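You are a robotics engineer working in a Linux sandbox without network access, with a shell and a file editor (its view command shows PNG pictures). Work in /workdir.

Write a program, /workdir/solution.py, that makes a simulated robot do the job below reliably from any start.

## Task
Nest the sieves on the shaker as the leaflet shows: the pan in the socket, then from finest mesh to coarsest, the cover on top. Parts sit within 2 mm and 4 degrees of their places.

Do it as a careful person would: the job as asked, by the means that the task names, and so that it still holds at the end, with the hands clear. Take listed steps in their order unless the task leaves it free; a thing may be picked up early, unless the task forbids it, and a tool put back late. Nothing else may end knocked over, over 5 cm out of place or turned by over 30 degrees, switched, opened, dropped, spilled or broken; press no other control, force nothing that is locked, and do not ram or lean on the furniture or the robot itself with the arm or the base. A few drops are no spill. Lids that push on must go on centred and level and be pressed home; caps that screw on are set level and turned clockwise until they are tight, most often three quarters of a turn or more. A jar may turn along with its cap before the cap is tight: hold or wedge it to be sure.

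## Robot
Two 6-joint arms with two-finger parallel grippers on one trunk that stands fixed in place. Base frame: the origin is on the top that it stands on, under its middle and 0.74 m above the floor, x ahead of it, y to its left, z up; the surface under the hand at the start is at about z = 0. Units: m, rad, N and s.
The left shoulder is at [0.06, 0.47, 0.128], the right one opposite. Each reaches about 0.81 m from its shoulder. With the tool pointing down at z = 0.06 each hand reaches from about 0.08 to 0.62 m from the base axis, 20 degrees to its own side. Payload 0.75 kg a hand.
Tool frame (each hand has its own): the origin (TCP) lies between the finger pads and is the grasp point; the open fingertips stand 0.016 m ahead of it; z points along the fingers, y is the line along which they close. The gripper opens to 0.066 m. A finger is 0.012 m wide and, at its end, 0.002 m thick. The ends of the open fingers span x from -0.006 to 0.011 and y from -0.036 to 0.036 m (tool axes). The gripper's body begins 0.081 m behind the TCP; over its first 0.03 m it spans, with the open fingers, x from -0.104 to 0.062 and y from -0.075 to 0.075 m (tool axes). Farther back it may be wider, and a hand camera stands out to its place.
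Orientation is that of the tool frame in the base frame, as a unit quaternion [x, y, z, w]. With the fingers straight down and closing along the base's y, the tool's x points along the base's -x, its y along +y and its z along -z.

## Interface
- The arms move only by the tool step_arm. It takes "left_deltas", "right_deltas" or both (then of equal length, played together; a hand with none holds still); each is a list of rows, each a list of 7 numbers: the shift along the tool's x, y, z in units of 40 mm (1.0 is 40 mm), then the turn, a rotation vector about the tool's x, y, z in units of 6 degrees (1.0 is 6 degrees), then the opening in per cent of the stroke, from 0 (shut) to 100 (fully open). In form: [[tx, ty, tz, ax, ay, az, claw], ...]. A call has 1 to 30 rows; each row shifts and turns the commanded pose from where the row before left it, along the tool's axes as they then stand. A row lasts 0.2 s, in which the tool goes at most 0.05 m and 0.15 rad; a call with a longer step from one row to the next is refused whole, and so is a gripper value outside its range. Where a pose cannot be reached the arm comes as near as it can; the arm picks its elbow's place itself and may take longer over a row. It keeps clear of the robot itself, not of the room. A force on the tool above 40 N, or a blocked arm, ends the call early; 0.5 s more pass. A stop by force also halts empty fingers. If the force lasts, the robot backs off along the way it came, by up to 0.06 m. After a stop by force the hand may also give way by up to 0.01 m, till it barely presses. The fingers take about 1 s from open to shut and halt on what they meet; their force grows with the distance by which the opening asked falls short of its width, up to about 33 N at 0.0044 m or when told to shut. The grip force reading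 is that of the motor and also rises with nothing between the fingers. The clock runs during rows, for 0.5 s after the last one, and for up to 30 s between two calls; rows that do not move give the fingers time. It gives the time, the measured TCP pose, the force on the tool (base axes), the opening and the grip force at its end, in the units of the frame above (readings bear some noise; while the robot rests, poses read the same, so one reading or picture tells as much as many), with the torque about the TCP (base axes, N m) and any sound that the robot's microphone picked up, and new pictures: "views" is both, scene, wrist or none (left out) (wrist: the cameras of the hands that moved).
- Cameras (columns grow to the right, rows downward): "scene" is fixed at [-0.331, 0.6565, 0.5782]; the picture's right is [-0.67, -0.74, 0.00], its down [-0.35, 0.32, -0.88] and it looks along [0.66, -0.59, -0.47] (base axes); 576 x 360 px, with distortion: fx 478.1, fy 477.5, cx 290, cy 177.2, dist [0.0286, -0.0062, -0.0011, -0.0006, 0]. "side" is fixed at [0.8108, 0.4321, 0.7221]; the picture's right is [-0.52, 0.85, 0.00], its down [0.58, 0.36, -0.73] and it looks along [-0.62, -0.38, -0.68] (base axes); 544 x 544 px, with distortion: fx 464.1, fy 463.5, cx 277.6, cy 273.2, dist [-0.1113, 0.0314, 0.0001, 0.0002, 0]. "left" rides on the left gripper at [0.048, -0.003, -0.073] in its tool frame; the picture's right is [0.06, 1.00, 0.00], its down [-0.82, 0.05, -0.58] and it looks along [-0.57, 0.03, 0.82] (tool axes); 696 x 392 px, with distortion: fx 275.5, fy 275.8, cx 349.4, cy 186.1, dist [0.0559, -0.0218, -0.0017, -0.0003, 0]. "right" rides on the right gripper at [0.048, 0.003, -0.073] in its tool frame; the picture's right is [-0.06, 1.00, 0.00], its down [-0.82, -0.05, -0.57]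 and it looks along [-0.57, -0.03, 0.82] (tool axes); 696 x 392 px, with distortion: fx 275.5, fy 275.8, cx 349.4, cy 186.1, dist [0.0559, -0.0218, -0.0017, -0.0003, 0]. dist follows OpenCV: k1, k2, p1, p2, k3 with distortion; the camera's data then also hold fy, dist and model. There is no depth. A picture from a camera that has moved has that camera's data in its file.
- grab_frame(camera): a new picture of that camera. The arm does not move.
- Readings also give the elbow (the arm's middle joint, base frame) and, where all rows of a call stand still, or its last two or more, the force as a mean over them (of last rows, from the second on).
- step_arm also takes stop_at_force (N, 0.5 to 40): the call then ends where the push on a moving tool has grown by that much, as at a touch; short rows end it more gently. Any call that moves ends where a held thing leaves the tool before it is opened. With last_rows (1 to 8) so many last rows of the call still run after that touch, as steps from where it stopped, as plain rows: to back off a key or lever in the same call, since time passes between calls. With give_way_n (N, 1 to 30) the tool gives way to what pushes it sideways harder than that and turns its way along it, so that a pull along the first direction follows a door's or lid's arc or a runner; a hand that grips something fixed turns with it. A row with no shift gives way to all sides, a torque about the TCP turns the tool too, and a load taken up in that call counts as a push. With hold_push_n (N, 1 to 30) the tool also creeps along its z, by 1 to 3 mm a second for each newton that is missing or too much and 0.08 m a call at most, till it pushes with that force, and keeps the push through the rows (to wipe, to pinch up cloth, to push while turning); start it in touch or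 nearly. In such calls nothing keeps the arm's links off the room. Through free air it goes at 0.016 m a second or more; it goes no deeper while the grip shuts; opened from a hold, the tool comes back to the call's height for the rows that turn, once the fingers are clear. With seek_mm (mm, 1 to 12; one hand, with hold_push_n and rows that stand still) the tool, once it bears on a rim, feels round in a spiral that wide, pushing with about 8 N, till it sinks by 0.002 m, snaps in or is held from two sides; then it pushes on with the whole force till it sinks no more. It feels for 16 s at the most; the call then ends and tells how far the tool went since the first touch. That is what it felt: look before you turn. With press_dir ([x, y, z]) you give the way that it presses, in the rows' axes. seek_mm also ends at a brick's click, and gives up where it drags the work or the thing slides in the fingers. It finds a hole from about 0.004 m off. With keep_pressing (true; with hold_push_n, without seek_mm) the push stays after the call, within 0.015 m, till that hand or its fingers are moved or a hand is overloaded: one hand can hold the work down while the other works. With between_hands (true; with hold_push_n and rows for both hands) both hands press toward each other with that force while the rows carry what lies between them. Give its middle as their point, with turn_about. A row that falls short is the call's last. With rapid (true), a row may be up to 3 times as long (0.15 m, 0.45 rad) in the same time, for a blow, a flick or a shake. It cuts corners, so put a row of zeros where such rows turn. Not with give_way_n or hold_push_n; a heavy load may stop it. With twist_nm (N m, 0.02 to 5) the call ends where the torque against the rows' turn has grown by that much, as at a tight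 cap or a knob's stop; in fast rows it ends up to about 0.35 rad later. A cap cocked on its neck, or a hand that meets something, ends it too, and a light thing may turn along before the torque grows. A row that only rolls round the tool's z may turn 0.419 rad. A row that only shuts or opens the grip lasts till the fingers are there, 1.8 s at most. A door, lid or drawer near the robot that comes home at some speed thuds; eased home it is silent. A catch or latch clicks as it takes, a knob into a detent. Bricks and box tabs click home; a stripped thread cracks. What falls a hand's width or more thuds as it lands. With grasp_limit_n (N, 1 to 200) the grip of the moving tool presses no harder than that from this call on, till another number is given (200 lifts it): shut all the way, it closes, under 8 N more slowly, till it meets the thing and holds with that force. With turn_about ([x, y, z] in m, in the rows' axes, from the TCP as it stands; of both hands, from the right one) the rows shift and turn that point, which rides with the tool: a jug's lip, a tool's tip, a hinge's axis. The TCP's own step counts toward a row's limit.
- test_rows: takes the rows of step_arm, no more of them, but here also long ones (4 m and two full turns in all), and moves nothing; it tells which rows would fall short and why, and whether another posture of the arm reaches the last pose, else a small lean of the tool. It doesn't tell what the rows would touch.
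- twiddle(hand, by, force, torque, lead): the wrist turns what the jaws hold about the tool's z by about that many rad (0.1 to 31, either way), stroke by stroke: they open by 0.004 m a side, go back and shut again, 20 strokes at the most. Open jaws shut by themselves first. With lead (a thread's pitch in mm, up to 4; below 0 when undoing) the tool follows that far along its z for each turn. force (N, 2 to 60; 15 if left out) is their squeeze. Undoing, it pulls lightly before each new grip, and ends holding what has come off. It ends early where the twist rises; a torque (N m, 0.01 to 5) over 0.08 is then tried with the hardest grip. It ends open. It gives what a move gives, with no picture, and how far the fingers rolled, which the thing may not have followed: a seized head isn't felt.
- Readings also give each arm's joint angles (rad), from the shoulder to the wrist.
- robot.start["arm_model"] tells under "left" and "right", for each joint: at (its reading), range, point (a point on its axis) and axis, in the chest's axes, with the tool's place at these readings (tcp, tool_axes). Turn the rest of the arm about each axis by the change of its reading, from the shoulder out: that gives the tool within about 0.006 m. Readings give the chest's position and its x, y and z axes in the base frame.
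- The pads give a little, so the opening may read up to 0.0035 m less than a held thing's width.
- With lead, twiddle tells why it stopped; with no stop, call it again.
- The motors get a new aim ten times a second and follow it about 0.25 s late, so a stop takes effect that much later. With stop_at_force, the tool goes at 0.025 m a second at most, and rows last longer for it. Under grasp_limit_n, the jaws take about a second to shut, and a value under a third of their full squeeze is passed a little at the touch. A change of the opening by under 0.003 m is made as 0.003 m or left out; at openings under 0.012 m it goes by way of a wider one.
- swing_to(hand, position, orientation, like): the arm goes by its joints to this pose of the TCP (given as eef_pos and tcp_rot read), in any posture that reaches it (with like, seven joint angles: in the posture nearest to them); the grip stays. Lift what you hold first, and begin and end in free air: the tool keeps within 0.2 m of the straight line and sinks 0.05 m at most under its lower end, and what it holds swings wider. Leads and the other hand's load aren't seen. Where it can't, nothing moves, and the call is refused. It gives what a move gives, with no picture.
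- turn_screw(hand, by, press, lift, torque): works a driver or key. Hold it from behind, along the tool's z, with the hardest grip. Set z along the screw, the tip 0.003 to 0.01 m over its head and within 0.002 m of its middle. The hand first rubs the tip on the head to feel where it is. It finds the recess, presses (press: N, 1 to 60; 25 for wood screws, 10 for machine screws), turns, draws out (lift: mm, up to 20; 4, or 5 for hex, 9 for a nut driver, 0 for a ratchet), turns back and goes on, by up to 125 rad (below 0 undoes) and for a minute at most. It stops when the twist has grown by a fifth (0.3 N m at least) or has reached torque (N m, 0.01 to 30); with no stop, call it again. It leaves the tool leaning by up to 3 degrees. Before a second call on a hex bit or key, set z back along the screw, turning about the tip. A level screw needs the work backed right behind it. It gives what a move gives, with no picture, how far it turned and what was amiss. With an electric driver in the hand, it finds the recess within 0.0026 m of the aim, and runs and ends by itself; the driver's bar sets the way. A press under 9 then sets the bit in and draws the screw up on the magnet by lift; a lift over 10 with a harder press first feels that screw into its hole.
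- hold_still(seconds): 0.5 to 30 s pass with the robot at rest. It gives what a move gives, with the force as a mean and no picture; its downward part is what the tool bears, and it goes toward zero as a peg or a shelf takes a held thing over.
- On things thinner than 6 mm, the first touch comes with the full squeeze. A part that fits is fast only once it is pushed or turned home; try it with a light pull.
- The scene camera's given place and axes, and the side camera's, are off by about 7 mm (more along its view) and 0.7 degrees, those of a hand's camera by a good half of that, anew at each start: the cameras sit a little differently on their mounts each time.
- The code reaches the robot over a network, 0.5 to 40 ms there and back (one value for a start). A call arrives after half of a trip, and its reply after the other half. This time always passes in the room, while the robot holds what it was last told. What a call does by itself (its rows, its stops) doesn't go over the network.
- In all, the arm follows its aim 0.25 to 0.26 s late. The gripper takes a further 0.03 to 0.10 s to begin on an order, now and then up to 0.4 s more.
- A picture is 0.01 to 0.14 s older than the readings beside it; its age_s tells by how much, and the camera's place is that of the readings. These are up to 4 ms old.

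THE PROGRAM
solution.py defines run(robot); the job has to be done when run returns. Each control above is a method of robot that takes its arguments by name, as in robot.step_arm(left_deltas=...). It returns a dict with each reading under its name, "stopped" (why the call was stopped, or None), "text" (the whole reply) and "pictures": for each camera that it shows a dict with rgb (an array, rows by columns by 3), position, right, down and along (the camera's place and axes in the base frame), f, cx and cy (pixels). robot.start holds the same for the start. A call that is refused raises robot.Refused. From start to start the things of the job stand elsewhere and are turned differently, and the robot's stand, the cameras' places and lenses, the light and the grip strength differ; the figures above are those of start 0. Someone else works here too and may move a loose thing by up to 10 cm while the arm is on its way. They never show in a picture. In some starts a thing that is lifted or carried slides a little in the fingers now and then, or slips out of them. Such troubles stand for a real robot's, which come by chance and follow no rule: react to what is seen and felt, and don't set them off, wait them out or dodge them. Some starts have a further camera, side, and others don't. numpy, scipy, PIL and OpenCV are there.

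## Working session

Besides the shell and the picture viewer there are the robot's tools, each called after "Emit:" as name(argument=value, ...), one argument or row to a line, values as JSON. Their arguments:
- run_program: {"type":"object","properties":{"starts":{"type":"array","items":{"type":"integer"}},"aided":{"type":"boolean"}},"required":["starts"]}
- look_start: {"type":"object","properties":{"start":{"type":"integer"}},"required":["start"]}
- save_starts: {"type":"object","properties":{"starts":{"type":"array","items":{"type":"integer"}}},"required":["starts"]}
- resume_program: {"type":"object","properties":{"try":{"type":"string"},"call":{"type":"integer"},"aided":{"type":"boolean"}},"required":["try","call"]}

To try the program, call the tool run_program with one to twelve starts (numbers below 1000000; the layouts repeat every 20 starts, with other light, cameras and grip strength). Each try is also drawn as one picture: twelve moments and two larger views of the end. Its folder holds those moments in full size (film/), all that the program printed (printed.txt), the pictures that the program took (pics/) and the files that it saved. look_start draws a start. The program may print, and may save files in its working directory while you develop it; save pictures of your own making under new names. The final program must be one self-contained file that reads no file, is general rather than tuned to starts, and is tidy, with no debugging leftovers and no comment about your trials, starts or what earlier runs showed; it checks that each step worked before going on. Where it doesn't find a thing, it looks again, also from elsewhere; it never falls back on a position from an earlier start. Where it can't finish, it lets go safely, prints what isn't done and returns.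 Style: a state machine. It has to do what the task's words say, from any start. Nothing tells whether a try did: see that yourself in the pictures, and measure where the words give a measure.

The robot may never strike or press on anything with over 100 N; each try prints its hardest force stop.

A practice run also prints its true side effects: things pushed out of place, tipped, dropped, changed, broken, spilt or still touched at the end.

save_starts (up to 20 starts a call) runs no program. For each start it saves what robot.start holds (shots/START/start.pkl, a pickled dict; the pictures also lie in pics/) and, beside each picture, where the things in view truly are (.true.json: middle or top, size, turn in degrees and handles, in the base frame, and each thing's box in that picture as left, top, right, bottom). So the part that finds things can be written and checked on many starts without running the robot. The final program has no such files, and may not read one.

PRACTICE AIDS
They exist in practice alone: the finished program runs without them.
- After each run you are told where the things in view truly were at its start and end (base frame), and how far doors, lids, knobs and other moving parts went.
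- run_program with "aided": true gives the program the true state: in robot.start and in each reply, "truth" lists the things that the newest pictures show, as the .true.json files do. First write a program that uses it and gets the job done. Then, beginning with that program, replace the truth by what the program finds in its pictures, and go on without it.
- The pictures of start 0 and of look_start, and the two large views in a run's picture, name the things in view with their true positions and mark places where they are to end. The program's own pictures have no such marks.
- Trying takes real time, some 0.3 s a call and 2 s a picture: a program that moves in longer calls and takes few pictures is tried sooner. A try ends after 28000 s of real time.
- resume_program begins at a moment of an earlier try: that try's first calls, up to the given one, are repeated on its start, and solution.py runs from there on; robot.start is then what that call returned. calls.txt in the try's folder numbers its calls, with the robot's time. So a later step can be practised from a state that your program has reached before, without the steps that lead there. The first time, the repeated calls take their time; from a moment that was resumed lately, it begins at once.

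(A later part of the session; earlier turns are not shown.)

```bash
cd /workdir && cat src/p5_plan.py src/p1_base.py; cat dev/ed.py dev/pre_crook.py
```

```text
# ---------------------------------------------------------------- planning

@dataclass(frozen=True)
class Kind:
    """How a kind of part is held and seated (m)."""
    shape: Shape
    fallen: Shape   # None if it cannot be stood up again
    width: float    # between the fingers
    crest: float    # its highest point, over its upper face
    tips: float     # the fingertips in the grip, over its upper face
    rise: float     # its upper face when seated, over that of what it sits in
    dip: float      # how far it then reaches into that
    slack: float    # how well the arm has to centre it once it is in; the socket guides the pan
    hull: tuple     # solids, as in a shape, that hide what lies behind it


PAN_KIND = Kind(PAN, FALLEN_PAN, width=58 * MM, crest=0.0, tips=-15.5 * MM, rise=19 * MM, dip=12 * MM,
                slack=3 * MM, hull=((0, 30, -32, 1),))
SIEVE_KIND = Kind(SIEVE, FALLEN_SIEVE, width=58 * MM, crest=0.0, tips=-19 * MM, rise=24 * MM, dip=7 * MM,
                  slack=0.45 * MM, hull=((0, 30, -25, 1), (0, 27, -32, 0)))
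COVER_KIND = Kind(COVER, None, width=18 * MM, crest=17 * MM, tips=4.5 * MM, rise=3 * MM, dip=7 * MM,
                  slack=0.45 * MM, hull=((0, 30, -4, 1), (0, 27, -11, 0)))

PLAY = 0.8 * MM         # of each part in the one below it
STRAIGHT = 1.3 * MM     # a part farther off the socket's axis calls for a correction
TOLERANCE = 2 * MM

# From the bottom up: the pan, the 63, 90, 125, 180, 250, 355 and 500 micron sieves, the cover.
NEST = ("pan", "purple", "blue", "green", "yellow", "orange", "red", "black", "cover")
KINDS = {name: {"pan": PAN_KIND, "cover": COVER_KIND}.get(name, SIEVE_KIND) for name in NEST}

# In the tool frame: the middle of the pads, the fingertips' lower corner, points on the outside of the open hand.
PAD, TIP = MM * np.array([(3, 0, 6), (9, 0, 16)])
HAND = MM * np.array(
    [(x, side * y, z) for side in (-1, 1)
     for xs, y, z in (((-3, 10), 36, 16), ((-5, 13), 39, 3), ((-7, 16), 43, -12), ((-10, 21), 48, -30),
                      ((-14, 28), 65, -55), ((-25, 10, 45), 75, -81), ((-25, 45), 75, -111), ((55,), 15, -65),
                      ((-104, -60, 62), 25, -81), ((-104, 62), 25, -111), ((-40, 40), 35, -150), ((-40, 40), 35, -200))
     for x in xs])

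LEANS = np.arange(-25, 56, 5) * DEG     # that the hand can take just over the table
LINK_RADIUS = 0.06                      # of the forearm and the wrist, with an allowance for their sag


def gaps(points, posts):
    """The distance from each point to the table or the nearest upright cylinder (x, y, radius, top)."""
    aside = norm(points[:, None, :2] - posts[:, :2]) - posts[:, 2]
    above = points[:, None, 2] - posts[:, 3]
    outside = np.hypot(np.maximum(aside, 0), np.maximum(above, 0))
    return np.minimum((outside + np.minimum(np.maximum(aside, above), 0)).min(1), points[:, 2] + 0.006)


def clearance(arm, joints, posts, load=np.zeros((0, 3))):
    """How near the hand, its load and the arm from the elbow on come to anything."""
    origin, axes, points, _ = arm.chain.links(joints)
    links = np.vstack([np.linspace(points[2], points[4], 12), np.linspace(points[4], origin - 0.13 * axes[:, 2], 4)])
    return min(gaps(origin + np.vstack([HAND, load]) @ axes.T, posts).min(), gaps(links, posts).min() - LINK_RADIUS)


def grip_for(kind, lean):
    """Where a part belongs in the tool frame when the tool leans so far from the part's axis."""
    axis = np.array([-np.sin(lean), 0, -np.cos(lean)])
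    return Pose(PAD + ((TIP - PAD) @ axis - kind.tips) * axis, axis)


def tool_for(grip, goal, heading, lean=None):
    """The tool pose that puts a part, held with this grip, at a goal; about upright unless a lean is given."""
    axes = pointing(heading, np.arctan2(-grip.axis[0], -grip.axis[2]) if lean is None else lean)
    axes = turn(swing(axes @ grip.axis, goal.axis)) @ axes
    return goal.top - axes @ grip.top, axes


def rims(pose):
    """Points round the upper and the lower edge of a part."""
    frame, _ = local_frames(pose.top, pose.axis, pose.top + UP)
    ring = [(29 * np.cos(a), 29 * np.sin(a), h) for a in np.arange(8) * np.pi / 4 for h in (0, -31)]
    return pose.top + MM * np.array(ring) @ frame


def hover_for(origin, axes, axis):
    """The pose before a grasp from which the camera sees the whole part."""
    return origin + 0.028 * axis - 0.025 * axes[:, 2], axes


@dataclass(frozen=True)
class Grasp:
    arm: Arm
    heading: float
    lean: float
    grip: Pose

    def tool(self, pose):
        return tool_for(self.grip, pose, self.heading, self.lean)

    def cost(self, pose, posts, tried):
        """How awkward it is to take a part this way; endless if the arm cannot."""
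        chain, (origin, axes) = self.arm.chain, self.tool(pose)
        postures = [chain.solve(*tool) for tool in ((origin, axes), hover_for(origin, axes, pose.approach))]
        ease = min(chain.ease(joints) for joints in postures)
        if ease < 0:
            return np.inf
        room = min(clearance(self.arm, joints, posts) for joints in postures)
        again = sum(np.exp(-(norm(rotvec(axes.T @ old.tool(pose)[1])) / (25 * DEG)) ** 2)
                    for old in tried if old.arm is self.arm)
        return lack(ease, 0.3, 0.15) + lack(room, 0.018, 0.006) + 30 * max(-axes[0, 2] - 0.1, 0) ** 2 + 2 * again


def lack(value, wanted, scale):
    """The charge for a value that falls short of what is wanted."""
    return (max(wanted - value, 0) / scale) ** 2


def grasps_to_nest(arm, kind, pose, seat):
    """The grasps with which an arm could bring an upright part to its seat, each with a charge."""
    chain = arm.chain
    for lean in np.arange(15, 51, 5) * DEG:
        grip = grip_for(kind, lean)
        over_seat = chain.solve(*tool_for(grip, seat.raised(0.035), chain.heading(seat.top)))
        if chain.ease(over_seat) < 0:
            continue
        # A stretched arm sags and overshoots; leaning the tool lets the elbow bend.
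        strain = lack(chain.ease(over_seat), 0.3, 0.15) + lack(chain.bend(over_seat), 1, 0.2)
        for swerve in np.arange(-120, 121, 10) * DEG:
            yield (((lean - 25 * DEG) / (20 * DEG)) ** 2 + (swerve / (60 * DEG)) ** 2 + strain,
                   Grasp(arm, chain.heading(pose.top) + swerve, lean, grip))


def grasps_to_turn(arm, pose):
    """The grasps across a fallen part that let a change of the tool's lean turn it toward upright."""
    spread = 180 if norm(pose.axis[:2]) > 0.3 else 20
    for heading in np.arctan2(pose.axis[1], pose.axis[0]) + np.arange(0, 360, spread) * DEG:
        for lean in LEANS:
            axis = unit(pointing(heading, lean).T @ pose.axis * [1, 0, 1])
            gain = tilt(pose.axis) - min(tilt(pointing(0, last) @ axis) for last in LEANS)
            yield (lack(gain, min(tilt(pose.axis) - 15 * DEG, 80 * DEG), 8 * DEG),
                   Grasp(arm, heading, lean, Pose(PAD + 0.017 * axis, axis)))


def plan_grasp(arms, kind, pose, seat, posts, tried):
    """The best way for either arm to take a part, or None."""
    options = []
    for arm in arms:
        past_nest = arm.side * (pose.top - seat.top)[1] < -0.06
        for charge, grasp in grasps_to_turn(arm, pose) if pose.fallen else grasps_to_nest(arm, kind, pose, seat):
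            options.append((charge + 15 * past_nest + grasp.cost(pose, posts, tried), grasp))
    cost, grasp = min(options, key=lambda option: option[0], default=(np.inf, None))
    return grasp if cost < np.inf else None


def plan_stand(arm, held, spots, posts):
    """The tool pose that sets a held part on the freest of some spots of the table, as upright as may be."""
    chain, options = arm.chain, []
    tilts = {lean: tilt(pointing(0, lean) @ held.axis) for lean in LEANS}
    for spot in spots:
        free = (norm(spot[:2] - posts[:, :2]) - posts[:, 2]).min()
        for lean in sorted(tilts, key=tilts.get)[:3]:
            for swerve in np.arange(-90, 91, 30) * DEG:
                axes = pointing(chain.heading(spot) + swerve, lean)
                load = rims(held) @ axes.T
                origin = np.r_[spot[:2] - load.mean(0)[:2], -load[:, 2].min()]
                joints = chain.solve(origin + 0.005 * UP, axes)
                options.append((lack(free, 0.06, 0.008) + lack(clearance(arm, joints, posts), 0.018, 0.006)
                                + lack(chain.ease(joints), 0.3, 0.08) + tilts[lean] / (6 * DEG)
                                + (swerve / (60 * DEG)) ** 2 + norm(origin - arm.pose[0]) / 0.1, origin, axes))
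    return min(options, key=lambda option: option[0])[1:]


def plan_look(arm, point, distance, posts):
    """A posture whose camera looks down on a point, as steeply as the arm can."""
    chain, options = arm.chain, []
    for lean in np.arange(-10, 46, 5) * DEG:
        for swerve in np.arange(-90, 91, 30) * DEG:
            axes = pointing(chain.heading(point) + swerve, lean)
            joints = chain.solve(point - axes @ (arm.mount[0] + distance * unit(np.array([-0.38, 0, 1]))), axes)
            ease = chain.ease(joints)
            if ease > 0:
                room = clearance(arm, joints, posts)
                options.append((lean + 0.5 * abs(swerve) + 2 * max(0.2 - ease, 0) + 100 * max(0.03 - room, 0), joints))
    return min(options, key=lambda option: option[0])[1] if options else None


def plan_side_look(arm, socket, posts):
    """A posture whose camera sees the nest from the side, about at right angles to the other hand's view."""
    options = []
    for heading in -arm.side * np.arange(45, 81, 5) * DEG:
        joints = arm.chain.solve(socket + turn(UP * heading) @ [-0.13, 0, 0.15], pointing(heading, 30 * DEG))
        room, ease = clearance(arm, joints, posts), arm.chain.ease(joints)
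        options.append((abs(heading) + 2 * max(0.2 - ease, 0) + 100 * max(0.035 - room, 0), joints))
    return min(options, key=lambda option: option[0])[1]


def dragged(offsets, tops):
    """The nested parts' offsets from the axis when the top one is moved; each drags the next as its play is used up."""
    chain = [tops]
    for offset in offsets[-2::-1]:
        gap = offset - chain[-1]
        chain.append(chain[-1] + unit(gap) * np.minimum(norm(gap), PLAY)[..., None])
    return chain[::-1]


def plan_pull(offsets):
    """How far past the axis to pull the top part before it is centred, so that the nest stands straightest."""
    steps = np.arange(-3, 3.1, 0.25) * MM
    pulls = np.array([(x, y, 0) for x in steps for y in steps])
    after = np.array(dragged(dragged(offsets, pulls), 0 * pulls))
    return pulls[(((norm(after) / MM) ** 4).sum(0) + 0.5 * norm(pulls) / MM).argmin()]


def plan_route(arm, goal, posts, load):
    """Postures that lead to a goal, by way of higher or nearer ones where things are in the way."""
    chain = arm.chain

    def detours(joints):
        origin, axes = chain.pose(joints)
        inward = unit((chain.shoulder - origin) * [1, 1, 0])
        vias = [chain.solve(origin + up * UP + back * inward, axes)
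                for up, back in ((0.05, 0), (0.12, 0), (0.03, 0.08), (0.1, 0.12), (0.22, 0.05))]
        return [[]] + [[via] for via in vias if chain.ease(via) > -0.05]

    legs = {}

    def cost(route):
        for a, b in zip(route, route[1:]):
            if (id(a), id(b)) not in legs:
                length = norm(chain.pose(a)[0] - chain.pose(b)[0]) + 0.1 * norm(a - b)
                steps = np.linspace(a, b, int(length / 0.02) + 3)[1:-1]
                rooms = np.array([clearance(arm, joints, posts, load) for joints in steps])
                legs[id(a), id(b)] = 0.05 + length + 300 * (np.maximum(0.035 - rooms, 0) ** 2).sum()
        return sum(legs[id(a), id(b)] for a, b in zip(route, route[1:]))

    here = arm.joints
    if cost([here, goal]) < 0.07 + norm(chain.pose(here)[0] - chain.pose(goal)[0]) + 0.1 * norm(here - goal):
        return [goal]
    firsts, lasts = detours(here), detours(goal)
    return min(([here] + first + last + [goal] for first in firsts for last in lasts), key=cost)[1:]

"""Nests the pan, the seven test sieves and the cover on the sieve shaker.

The hand cameras find each part by fitting its circular edges, and tell the sieves apart by their colours. The same
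sightings calibrate the arms. A part is held from the side, centred over the rim below it by sight and lowered by the
joints' readings. After each part the nest is measured from two sides, and straightened if it leans. `Job` is the state
machine that runs all this, and that looks for parts that were moved, have slipped or have fallen over.
"""
from collections import Counter
from contextlib import suppress
from dataclasses import dataclass, replace
from itertools import combinations_with_replacement

import cv2
import numpy as np
from scipy.optimize import lsq_linear
from scipy.spatial.transform import Rotation

MM = 0.001
DEG = np.pi / 180
UP = np.array([0.0, 0.0, 1.0])


# ---------------------------------------------------------------- geometry

def norm(v):
    return np.linalg.norm(v, axis=-1)


def unit(v):
    return v / np.maximum(norm(v), 1e-12)[..., None]


def turn(vector):
    """The rotation matrix of a rotation vector."""
    angle = norm(vector)
    if angle < 1e-12:
        return np.eye(3)
    x, y, z = np.asarray(vector) / angle
    cross = np.array([[0, -z, y], [z, 0, -x], [-y, x, 0]])
    return np.eye(3) + np.sin(angle) * cross + (1 - np.cos(angle)) * cross @ cross


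def rotvec(matrix):
    return Rotation.from_matrix(matrix).as_rotvec()


def swing(a, b):
    """The rotation vector of the shortest turn from unit vector a to b."""
    axis = np.cross(a, b)
    return unit(axis) * np.arctan2(norm(axis), a @ b)


def tilt(axis):
    """The angle between an axis and the vertical."""
    return np.arctan2(norm(axis[:2]), axis[2])


def pointing(heading, lean):
    """The tool's axes when it points down, leaning forward along a heading."""
    return turn(UP * heading) @ turn([0, -lean, 0]) @ np.diag([-1.0, 1.0, -1.0])


@dataclass(frozen=True)
class Pose:
    """Where a round part is: the middle of its upper face, and its axis."""
    top: np.ndarray
    axis: np.ndarray

    def out_of(self, origin, axes):
        return Pose(origin + axes @ self.top, axes @ self.axis)

    def into(self, origin, axes):
        return Pose(axes.T @ (self.top - origin), axes.T @ self.axis)

    def raised(self, height):
        return Pose(self.top + height * self.axis, self.axis)

    @property
    def fallen(self):
        return tilt(self.axis) > 35 * DEG

    @property
    def approach(self):
        """The direction from which a hand comes for it."""
        return UP if self.fallen else self.axis

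def sub(f,a,b):
    s=open(f).read(); assert s.count(a)==1,(f,a,s.count(a)); open(f,'w').write(s.replace(a,b))
def cut(f,a,b,new):
    s=open(f).read(); i=s.index(a); j=s.index(b,i); open(f,'w').write(s[:i]+new+s[j:])
V,F,A,P,J,H=['/workdir/'+x for x in('src/p2_vision.py','src/p3_find.py','src/p4_arm.py','src/p5_plan.py','src/p6_job.py','dev/hook.py')]

_g=Job.gauge; DONE=set(); RNG=np.random.default_rng()
_pp=plan_pull
def plan_pull(o):
    p=ST.pop('pull',None); p=_pp(o) if p is None else p; print('   pull',p/MM); return p
def gauge(s):
    r=_g(s)
    if s.level in(3,5,8) and s.level not in DONE and r==s.accept:
        DONE.add(s.level); a=RNG.uniform(0,6.28); ST['pull']=np.array([np.cos(a),np.sin(a),0])*{3:4,5:5.5,8:5.5}[s.level]*MM; s.shifts[s.level]=-1; ST['gauges'].append('X'); return s.choose
    return r
Job.gauge=gauge
```

```bash
cd /workdir && cat src/p4_arm.py
```

```text
# ---------------------------------------------------------------- the arms

class Chain:
    """An arm's kinematics: waist, shoulder, elbow and a three-joint wrist."""

    def __init__(self, start, name):
        model, real = start["arm_model"][name], [0, 1, 3, 4, 5, 6]
        chest, chest_axes = np.array(start["chest position"]), np.array(start["chest axes"])
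        self.points = np.array(model["point"])[real] @ chest_axes + chest
        self.axes = unit(np.array(model["axis"])[real] @ chest_axes)
        self.tcp = np.array(model["tcp"]) @ chest_axes + chest
        self.tool = Rotation.from_matrix((np.array(model["tool_axes"]) @ chest_axes).T).as_matrix()
        self.limits = np.array(model["range"])[real].T
        self.tcp, self.tool, self.points, self.axes = self.links(-np.array(model["at"])[real])
        self.shoulder = self.points[1]
        self.signs = np.sign(self.axes.sum(1))
        upper, lower = self.points[2] - self.shoulder, self.points[4] - self.points[2]
        self.lengths = norm(upper), norm(lower)
        self.crooks = np.arctan2(upper[0], upper[2]), np.arctan2(lower[0], lower[2])
        self.wrist = self.tool.T @ (self.points[4] - self.tcp)

    def links(self, joints):
        """The tool's place and axes, and each joint's point and axis."""
        rotation, shift, points, axes = np.eye(3), np.zeros(3), [], []
        for angle, point, axis in zip(joints, self.points, self.axes):
            points.append(rotation @ point + shift)
            axes.append(rotation @ axis)
            rotation = rotation @ turn(axis * angle)
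            shift = points[-1] - rotation @ point
        return rotation @ self.tcp + shift, rotation @ self.tool, np.array(points), np.array(axes)

    def pose(self, joints):
        return self.links(joints)[:2]

    def solve(self, origin, axes):
        """The joints for a tool pose, elbow up; out of reach, the arm is stretched toward it."""
        x, y, z = origin + axes @ self.wrist - self.shoulder
        a, b = self.lengths
        bend = np.arccos(np.clip((x * x + y * y + z * z - a * a - b * b) / (2 * a * b), -1, 1))
        waist = np.arctan2(y, x)
        lift = np.arctan2(np.hypot(x, y), z) - np.arctan2(b * np.sin(bend), a + b * np.cos(bend)) - self.crooks[0]
        elbow = bend + self.crooks[0] - self.crooks[1]
        rest = (turn(UP * waist) @ turn([0, lift + elbow, 0])).T @ axes @ self.tool.T
        return self.signs * [waist, lift, elbow, np.arctan2(rest[1, 2], rest[0, 2]),
                             np.arccos(np.clip(rest[2, 2], -1, 1)), np.arctan2(rest[2, 1], -rest[2, 0])]

    def within_reach(self, origin, axes):
        """A tool pose, drawn in toward the shoulder if the arm would have to be stretched for it."""
        x, y, z = origin + axes @ self.wrist - self.shoulder
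        a, b = self.lengths
        farthest = np.sqrt(max(a * a + b * b + 2 * a * b * np.cos(0.35) - z * z, 0))
        return origin - unit(np.array([x, y, 0])) * max(np.hypot(x, y) - farthest, 0), axes

    def bend(self, joints):
        """How far (rad) the elbow is from straight."""
        return abs(joints[2]) - self.crooks[0] + self.crooks[1]

    def ease(self, joints):
        """How far (rad) a posture is from joint limits, a stretched arm and a straight wrist."""
        x, y, _ = self.links(joints)[2][4] - self.shoulder
        return min((joints - self.limits[0]).min(), (self.limits[1] - joints).min(), self.bend(joints) - 0.4,
                   abs(joints[4]) - 0.15, 2.0 - abs(joints[3]), 1.9 - abs(joints[0]), 5 * (np.hypot(x, y) - 0.09))

    def heading(self, point):
        return np.arctan2(point[1] - self.shoulder[1], point[0] - self.shoulder[0])


class Interrupted(Exception):
    """A move ended early."""


class Arm:
    """One arm. Its poses are in the true base frame, as far as the joints' offsets are known."""

    def __init__(self, robot, name):
        self.robot, self.name, self.chain = robot, name, Chain(robot.start, name)
        self.side = 1 if name == "left" else -1
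        self.offsets = np.zeros(6)
        self.claw = 100.0
        self.note(robot.start)
        self.aim = self.chain.pose(self.read)
        camera = View(robot.start["pictures"][name])
        self.mount = self.aim[1].T @ (camera.eye - self.aim[0]), camera.axes @ self.aim[1]
        self.shift = np.zeros(3)

    def note(self, reply):
        self.read = self.chain.solve(np.array(reply[self.name + "_eef_pos"]),
                                     Rotation.from_quat(reply[self.name + "_tcp_rot"]).as_matrix())
        self.opening = reply[self.name + "_opening"]
        self.angles = reply[self.name + "_joint angles"]

    @property
    def joints(self):
        return self.read + self.offsets

    @property
    def pose(self):
        return self.chain.pose(self.joints)

    def shoot(self):
        """A picture of the hand's camera, and the joints as they read for it."""
        picture = self.robot.grab_frame(camera=self.name)["pictures"][self.name]
        axes = np.array([picture[k] for k in ("right", "down", "along")]).T @ self.mount[1]
        self.read = self.chain.solve(picture["position"] - axes @ self.mount[0], axes)
        return picture, self.read, self.opening

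    def view(self, shot=None):
        picture, read, opening = shot or self.shoot()
        origin, axes = self.chain.pose(read + self.offsets)
        view = View(picture)
        view.eye, view.axes = origin + axes @ (self.mount[0] + self.shift), self.mount[1] @ axes.T
        view.arm, view.read, view.tool = self, read, (origin, axes)
        view.mask_fingers(origin, axes, opening)
        return view

    def play(self, aims):
        """Sends the commanded pose through a list of poses, as the motors reckon them."""
        rows = []
        for origin, axes in (self.chain.within_reach(*aim) for aim in aims):
            start, start_axes = self.aim
            spin = rotvec(start_axes.T @ axes)
            count = int(max(norm(origin - start) / 0.045, norm(spin) / 0.13)) + 1
            for i in range(count):
                shift = (start_axes @ turn(spin * i / count)).T @ (origin - start) / count
                rows.append([*(shift / 0.04).tolist(), *(spin / count / (6 * DEG)).tolist(), self.claw])
            self.aim = origin, axes
        for first in range(0, len(rows), 30):
            reply = self.robot.step_arm(**{self.name + "_deltas": rows[first:first + 30]})
            self.note(reply)
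            if reply["stopped"] or "out of reach" in reply["text"]:
                self.aim = self.chain.pose(self.read)
                raise Interrupted(reply["stopped"] or "the pose is out of reach")

    def resume(self):
        """After a stop, gives the motors a command that is known again."""
        origin, axes = self.aim
        try:
            self.note(self.robot.swing_to(hand=self.name, position=origin.tolist(), like=self.angles,
                                          orientation=Rotation.from_matrix(axes).as_quat().tolist()))
        except self.robot.Refused:
            self.aim = self.chain.pose(self.read)

    def travel(self, postures):
        """Goes through postures, each leg straight in the joints, eased at its ends."""
        aims, here = [], self.chain.solve(*self.aim)
        for posture in postures:
            leg = posture - self.offsets - here
            length = norm(self.chain.pose(here + leg)[0] - self.chain.pose(here)[0])
            share = np.linspace(0, 1, int(max(length / 0.025, norm(leg) / 0.1)) + 3)[1:]
            aims += [self.chain.pose(here + leg * s) for s in 0.5 * share + 0.25 * (1 - np.cos(np.pi * share))]
            here = here + leg
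        self.play(aims)

    def nudge(self, shift, spin=np.zeros(3), start=None):
        """Shifts the command, and turns it about the tool point."""
        count = int(max(norm(shift) / 0.008, norm(spin) / 0.03)) + 1
        origin, axes = start or self.aim
        self.play([(origin + shift * s, turn(spin * s) @ axes)
                   for s in np.linspace(0, 1, count + 1)[start is None:]])

    def turn_joints(self, change):
        self.play([self.chain.pose(self.chain.solve(*self.aim) + change)])

    def rise_to(self, height):
        """Goes straight up until the tool point is at least about that high."""
        for _ in range(3):
            short = height - self.pose[0][2]
            if short > 3 * MM:
                # The shoulder's slack is taken up first, or the elbow would lead and push the tool aside.
                joints = self.chain.solve(*self.aim)
                joints[1] = min(joints[1], self.read[1] - 0.01)
                self.nudge(UP * min(short + 4 * MM, 0.1), start=self.chain.pose(joints))

    def set_claw(self, opening):
        self.claw = float(100 * opening / FULL_OPENING)
        self.play([self.aim] * 2)


class Descent:
    """Brings a tool down along an axis, steering by the readings.

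    The shoulder and the elbow have much slack. It is taken up at the outset, and then they never turn back.
    """

    HEAVY = np.array([False, True, True, False, False, False])

    def __init__(self, arm, goal, axes, axis):
        """Moves across onto the line that leads to the goal, and takes up the slack."""
        self.arm, self.axes, self.axis = arm, axes, axis
        for _ in range(2):
            aside, spin = self.offset(goal)[0], rotvec(axes @ arm.pose[1].T)
            if norm(aside) > 4 * MM or norm(spin) > 0.8 * DEG:
                arm.nudge(aside, spin)
        start, way = arm.read, arm.chain.solve(arm.pose[0] - 0.01 * axis, arm.pose[1]) - arm.joints
        self.senses = np.where(self.HEAVY & (way < 0), -1, 1)
        for _ in range(20):
            stuck = self.HEAVY & (self.senses * (arm.read - start) < 0.0022)
            if not stuck.any():
                break
            arm.turn_joints(0.005 * self.senses * stuck)

    def offset(self, goal):
        """The way to a goal: across the axis, and down along it."""
        way = goal - self.arm.pose[0]
        return way - (way @ self.axis) * self.axis, -way @ self.axis

    def step(self, shift):
        """Shifts the tool point, letting the tool lean a little where that spares a joint from turning back."""
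        origin, axes, points, hinges = self.arm.chain.links(self.arm.joints)
        effects = np.vstack([np.cross(hinges, origin - points).T / MM, hinges.T / (5 * DEG)])
        wanted = np.r_[shift / MM, 0.2 * rotvec(self.axes @ axes.T) / (5 * DEG)]
        amounts = lsq_linear(effects * self.senses, wanted, (np.where(self.HEAVY, 0, -np.inf), np.inf), "bvls").x
        self.arm.turn_joints(self.senses * amounts)

    def to(self, goal, slack, pace, give=0.02):
        """Goes down to a goal; False if something holds the tool back, so that it trails its command by `give`."""
        pressed = 0.0
        for count in range(30):
            aside, drop = self.offset(goal)
            allowed = slack * (1 + 0.08 * count)
            if drop < 0.7 * MM and norm(aside) < allowed:
                return True
            centred = norm(aside) < 1.5 * allowed + 0.25 * drop
            down = np.clip(0.6 * drop, 1.2 * MM, pace) if centred and drop >= 0.7 * MM else 0.0
            self.step(0.9 * aside - down * self.axis)
            pressed = max(pressed + down - (drop - self.offset(goal)[1]), 0.0)
            if pressed > (give if drop > 3 * MM else 7 * MM):
                return drop <= 3 * MM
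        return False


# ---------------------------------------------------------------- what has been seen

@dataclass
class Sighting:
    name: str
    arm: Arm
    read: np.ndarray    # the joints as they read
    seen: Pose          # in the tool frame
    track: int          # the same for as long as the thing has not moved
    upright: bool

    @property
    def pose(self):
        return self.seen.out_of(*self.arm.chain.pose(self.read + self.arm.offsets))


class World:
    """Where things were last seen. Things seen twice, or standing level, calibrate the arms."""

    OFFSET_DOUBT = np.array([1.0, 0.7, 0.8, 2.0, 2.0, 3.0]) * DEG

    def __init__(self, arms):
        self.arms, self.sightings, self.latest, self.places = arms, [], {}, {}
        self.traces = {}    # the last known poses of what has gone

    def where(self, name):
        """A thing's pose as last seen."""
        return self.latest[name].pose

    def place(self, name):
        """A thing's top by all its sightings together."""
        return self.places.get(self.latest[name].track, self.where(name).top)

    def spots(self):
        """Where the parts stood when they were first seen."""
        return list({s.name: s.pose.top for s in self.sightings[::-1] if s.name != "socket"}.values())

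    def forget(self, name):
        if name in self.latest:
            self.traces[name] = self.latest.pop(name).pose

    def record(self, name, view, pose, same_within):
        last = self.latest.get(name)
        unmoved = last is not None and norm(last.pose.top - pose.top) < same_within
        self.latest[name] = Sighting(name, view.arm, view.read, pose.into(*view.tool),
                                     last.track if unmoved else len(self.sightings), pose.axis[2] > np.cos(8 * DEG))
        self.sightings.append(self.latest[name])

    def calibrate(self):
        """Robust least squares for the joints' offsets, with each track's place as an unknown."""
        tracks = sorted({s.track for s in self.sightings})
        size = 12 + 3 * len(tracks)
        rows, sides = [], []
        for s in self.sightings:
            origin, axes, points, hinges = s.arm.chain.links(s.read + s.arm.offsets)
            pose, ray = s.seen.out_of(origin, axes), axes @ (s.seen.top - s.arm.mount[0])
            column, place, distance = 6 * self.arms.index(s.arm), 12 + 3 * tracks.index(s.track), norm(ray)
            row = np.zeros((5, size))
            row[:3, column:column + 6] = np.cross(hinges, pose.top - points).T
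            row[:3, place:place + 3] = -np.eye(3)
            row[3:, column:column + 6] = np.cross(hinges, pose.axis).T[:2]
            depth, weight = np.outer(ray, ray) / distance ** 2, np.zeros((5, 5))
            weight[:3, :3] = (np.eye(3) - depth) / (MM + 0.002 * distance) + depth / (MM + 0.04 * distance ** 2)
            weight[3:, 3:] = np.eye(2) * s.upright / ((0.6 + 3 * distance) * DEG)
            rows.append(weight @ row)
            sides.append(weight @ (row[:, column:column + 6] @ s.arm.offsets - np.r_[pose.top, pose.axis[:2]]))
        if not rows:
            return
        rows, sides = np.array(rows), np.array(sides)
        prior = np.diag(np.r_[np.tile(self.OFFSET_DOUBT, 2) ** -2.0, np.full(size - 12, 1e-3)])
        trust = np.ones_like(sides)
        for _ in range(8):
            weighted = (rows * trust[..., None]).reshape(-1, size)
            solution = np.linalg.solve(weighted.T @ rows.reshape(-1, size) + prior, weighted.T @ sides.ravel())
            misfit = rows @ solution - sides
            trust = np.repeat(1 / (1 + np.stack([norm(misfit[:, :3]), norm(misfit[:, 3:])], 1) ** 2 / 4), (3, 2), 1)
        for i, arm in enumerate(self.arms):
            arm.offsets = solution[6 * i:6 * i + 6]
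        self.places = dict(zip(tracks, solution[12:].reshape(-1, 3)))
```

```bash
cd /workdir && cat dev/hook.py | head -150; cat dev/build.py
```

```text
# ======== development hooks
import pickle, time, traceback, builtins
_DF=open('debug.txt','w',buffering=1); NOTES=[]
def print(*a,**k):
    builtins.print(*a,file=_DF)
    if a and isinstance(a[0],str) and a[0][:1].isupper(): NOTES.append(' '.join(map(str,a))[:90])
np.set_printoptions(precision=1, suppress=True, linewidth=200)
LOG=dict(fits=[],moves=[],truth=[]); ST=dict(n=0,state='',truth={},job=None,quiet=0)
def _short(n): return n.split()[0] if 'test' in n else n.split()[-1]
_shoot=Arm.shoot
def shoot(s):
    g=s.robot.grab_frame
    class R:
        def grab_frame(_,camera):
            r=g(camera=camera); ST['n']+=1; r['pictures'][camera]['n']=ST['n']
            ST['truth']={_short(t['name']):t for t in r.get('truth') or []}; LOG['truth'].append(ST['truth']); return r
    rb=s.robot; s.robot=R()
    try: return _shoot(s)
    finally: s.robot=rb
Arm.shoot=shoot
_vi=View.__init__
def vi(s,picture,*a): _vi(s,picture,*a); s.n=picture.get('n',0); s.meta={k:v for k,v in picture.items() if k!='rgb'}
View.__init__=vi
_mask=View.mask_fingers
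def mask(s,*a): s.maskargs=a; _mask(s,*a)
View.mask_fingers=mask
_locate=locate
SH={id(v):k for k,v in list(globals().items()) if isinstance(v,Shape)}
def locate(view,shape,guess,*a,**k):
    f=_locate(view,shape,guess,*a,**k)
    if not ST['quiet']:
        P=lambda p:(p.top,p.axis); j=ST['job']
        LOG['fits'].append(dict(n=view.n,state=ST['state'],name=NEST[min(j.level,8)],shape=SH.get(id(shape)),meta=view.meta,eye=view.eye,axes=view.axes,mask=view.maskargs,screens=[(a,P(b)) for a,b in view.screens],guess=(P(guess.pose),guess.across,guess.along,guess.tilt),fit=P(f.pose),match=f.match,shown=f.shown,arm=view.arm.name))
        print('   fit#%d pic%d %s m%.2f s%.2f d'%(len(LOG['fits'])-1,view.n,SH.get(id(shape)),f.match,f.shown),(f.pose.top-guess.pose.top)/MM,'tilt',f.pose.axis[:2]/DEG,'tool',f.pose.into(*view.tool).top/MM)
    return f
def quiet(fn):
    def w(*a,**k):
        ST['quiet']+=1
        try: return fn(*a,**k)
        finally: ST['quiet']-=1
    return w
_ff=quiet(find_fallen)
def find_fallen(view,*a):
    f=_ff(view,*a); print('   fallen pic',view.n,f and ('m%.2f'%f.match,f.pose.top/MM,f.pose.axis*100)); return f
_scan=quiet(Job.scan)
def scan(s,view,*a):
    r=_scan(s,view,*a); print('   scan pic',view.n,{n:round(float(f.match),2) for n,f in r.items()},'socket' in s.world.latest)
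    LOG.setdefault('scans',[]).append(dict(n=view.n,meta=view.meta,eye=view.eye,axes=view.axes,mask=view.maskargs,level=s.level,arm=view.arm.name)); return r
Job.scan=scan
_nudge=Arm.nudge
def nudge(s,shift,*a,**k):
    p=s.pose[0]; _nudge(s,shift,*a,**k); j=ST['job']; h=turn(UP*s.chain.heading(p)).T; ex=''
    if j.held and ST['state'] in('lower',): ex='err %s'%(h@(j.held.out_of(*s.pose).top-j.target.top)/MM)
    print('     nudge',h@shift/MM,(a[0]/DEG if a else ''),'got',h@(s.pose[0]-p)/MM,'lag',((s.chain.solve(*s.aim)-s.read)*1000).round(),ex)
Arm.nudge=nudge
_tj=Arm.turn_joints
def tj(s,dq):
    p=s.pose[0]; _tj(s,dq); j=ST['job']; h=turn(UP*s.chain.heading(p)).T; ex=''
    if j.held and ST['state'] in('lower',): ex='err %s'%(h@(j.held.out_of(*s.pose).top-j.target.top)/MM)
    print('     nudge dq',(dq*1000).round(),'got',h@(s.pose[0]-p)/MM,'lag',((s.chain.solve(*s.aim)-s.read)*1000).round(),ex)
Arm.turn_joints=tj
_play=Arm.play
def play(s,aims):
    r0=s.read; a0=s.chain.solve(*s.aim); way=[s.chain.solve(*a) for a in aims[-3:]]
    try: _play(s,aims)
    finally: LOG['moves'].append(dict(state=ST['state'],arm=s.name,a0=a0,r0=r0,aim=s.chain.solve(*s.aim),read=s.read,way=way,n=len(aims),held=bool(ST['job'].held),off=s.offsets))
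Arm.play=play
_travel=Arm.travel
def travel(s,ps):
    _travel(s,ps); print('     travel',len(ps),'to',s.chain.pose(ps[-1])[0]/MM,'short',(s.pose[0]-s.chain.pose(ps[-1])[0])/MM)
Arm.travel=travel
_record=World.record
def record(s,name,view,pose,*a,**k):
    _record(s,name,view,pose,*a,**k); x=s.sightings[-1]
    LOG.setdefault('sight',[]).append(dict(name=name,arm=x.arm.name,read=x.read,seen=(x.seen.top,x.seen.axis),track=x.track,upright=x.upright,n=view.n,state=ST['state'],level=ST['job'].level,shift=x.arm.shift))
World.record=record
def tr(n):
    t=ST['truth'].get(n); return (np.round(np.array(t['centre'])*1000).astype(int).tolist(),t['tilt']) if t else None
def wrap(name):
    fn=getattr(Job,name)
    def w(s):
        ST['state']=name; ST['job']=s; t0=time.process_time()
        print('>',name,NEST[min(s.level,8)],s.arm and s.arm.name,'try',s.spent[s.level]); ST.setdefault('path',[]).append(name)
        r=fn(s)
        if name in('choose',) and s.grasp and s.level<9: print('   grasp cost %.1f lean %.0f swerve %.0f'%(s.grasp.cost(s.world.latest[s.name].pose,s.posts(s.name),[]) if s.name in s.world.latest else 0,s.grasp.lean/DEG,(s.grasp.heading-s.grasp.arm.chain.heading(s.world.sightings[-1].pose.top))/DEG),'offsets',s.arm.offsets/DEG)
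        if name in('align','lower','release') and ST['truth']:
            l=s.level; print('   truth',NEST[l],tr(NEST[l]),'on',tr(NEST[l-1] if l else 'shaker'))
        if name=='gauge' and s.level:
            T={}
            for t in LOG['truth']: T.update(t)
            tru=[(np.array(T[n]['centre'])-T['shaker']['centre'])[:2]/MM if n in T and 'shaker' in T else None for n in NEST[:s.level+1]]
            print('   gauge',s.name,' '.join('(%.1f,%.1f)'%tuple(a[:2]/MM) for a in s.astray[1:]),'true',tru[-1]); ST.setdefault('gauges',[]).append(round(float(norm(np.array(s.astray)).max()/MM),1))
            LOG.setdefault('gauge',[]).append(dict(name=s.name,astray=np.array(s.astray),true=tru,low=ST.get('low')))
        if name=='lower' and s.held: ST['low']=dict(arm=s.arm.name,err=s.held.out_of(*s.arm.pose).top-s.target.top,axis=s.held.out_of(*s.arm.pose).axis,h=s.arm.chain.heading(s.target.top),n=ST['n']); print('   final err',ST['low']['err']/MM)
        if name=='grip': print('   opening',s.arm.opening)
        return r
    w.__name__=name; setattr(Job,name,w)
for _n in STATES: wrap(_n)
_so=side_offsets
def side_offsets(v,socket,stack):
    r=_so(v,socket,stack); print('   side pic%d %s'%(v.n,v.arm.name),np.array(r)[:,2]/MM)
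    LOG.setdefault('side',[]).append(dict(n=v.n,meta=v.meta,eye=v.eye,axes=v.axes,mask=v.maskargs,arm=v.arm.name,socket=socket,level=ST['job'].level)); return r
def run(robot):
    j=Job(robot); ST['job']=j; LOG['start']={k:({c:{a:b for a,b in p.items() if a!='rgb'} for c,p in v.items()} if k=='pictures' else v) for k,v in robot.start.items()}
    try:
        (PRELUDE if 'PRELUDE' in globals() else Job.run)(j)
    except Exception: traceback.print_exc(file=__import__('sys').stdout)
    finally:
        pickle.dump(LOG,open('log.pkl','wb'))
        odd=Counter(p for p in ST['path'] if p in('stand_up','shift','search','retry','inspect','withdraw','lost','set_down','recover','abandon'))
        builtins.print('END level',j.level,'pics',ST['n'],'cpu',round(time.process_time()),dict(odd),NOTES[:8],'gauges',ST.get('gauges'))
import glob,sys,re
s=''.join(open(f).read() for f in sorted(glob.glob('/workdir/src/p[0-9]*.py')))
s=re.sub(r'\n{4,}','\n\n\n',s)
if 'debug' in sys.argv:
    st=re.findall(r'\n    def (\w+)\(self\):',s[s.index('# ---- the states'):])
    s+='\nSTATES=%r\n'%[x for x in st if x!='plan']+open('/workdir/dev/hook.py').read()
for a in sys.argv[2:]: s+=open(a).read()
open('/workdir/solution.py','w').write(s); compile(s,'s','exec'); print(len(s.splitlines()),'lines')
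```

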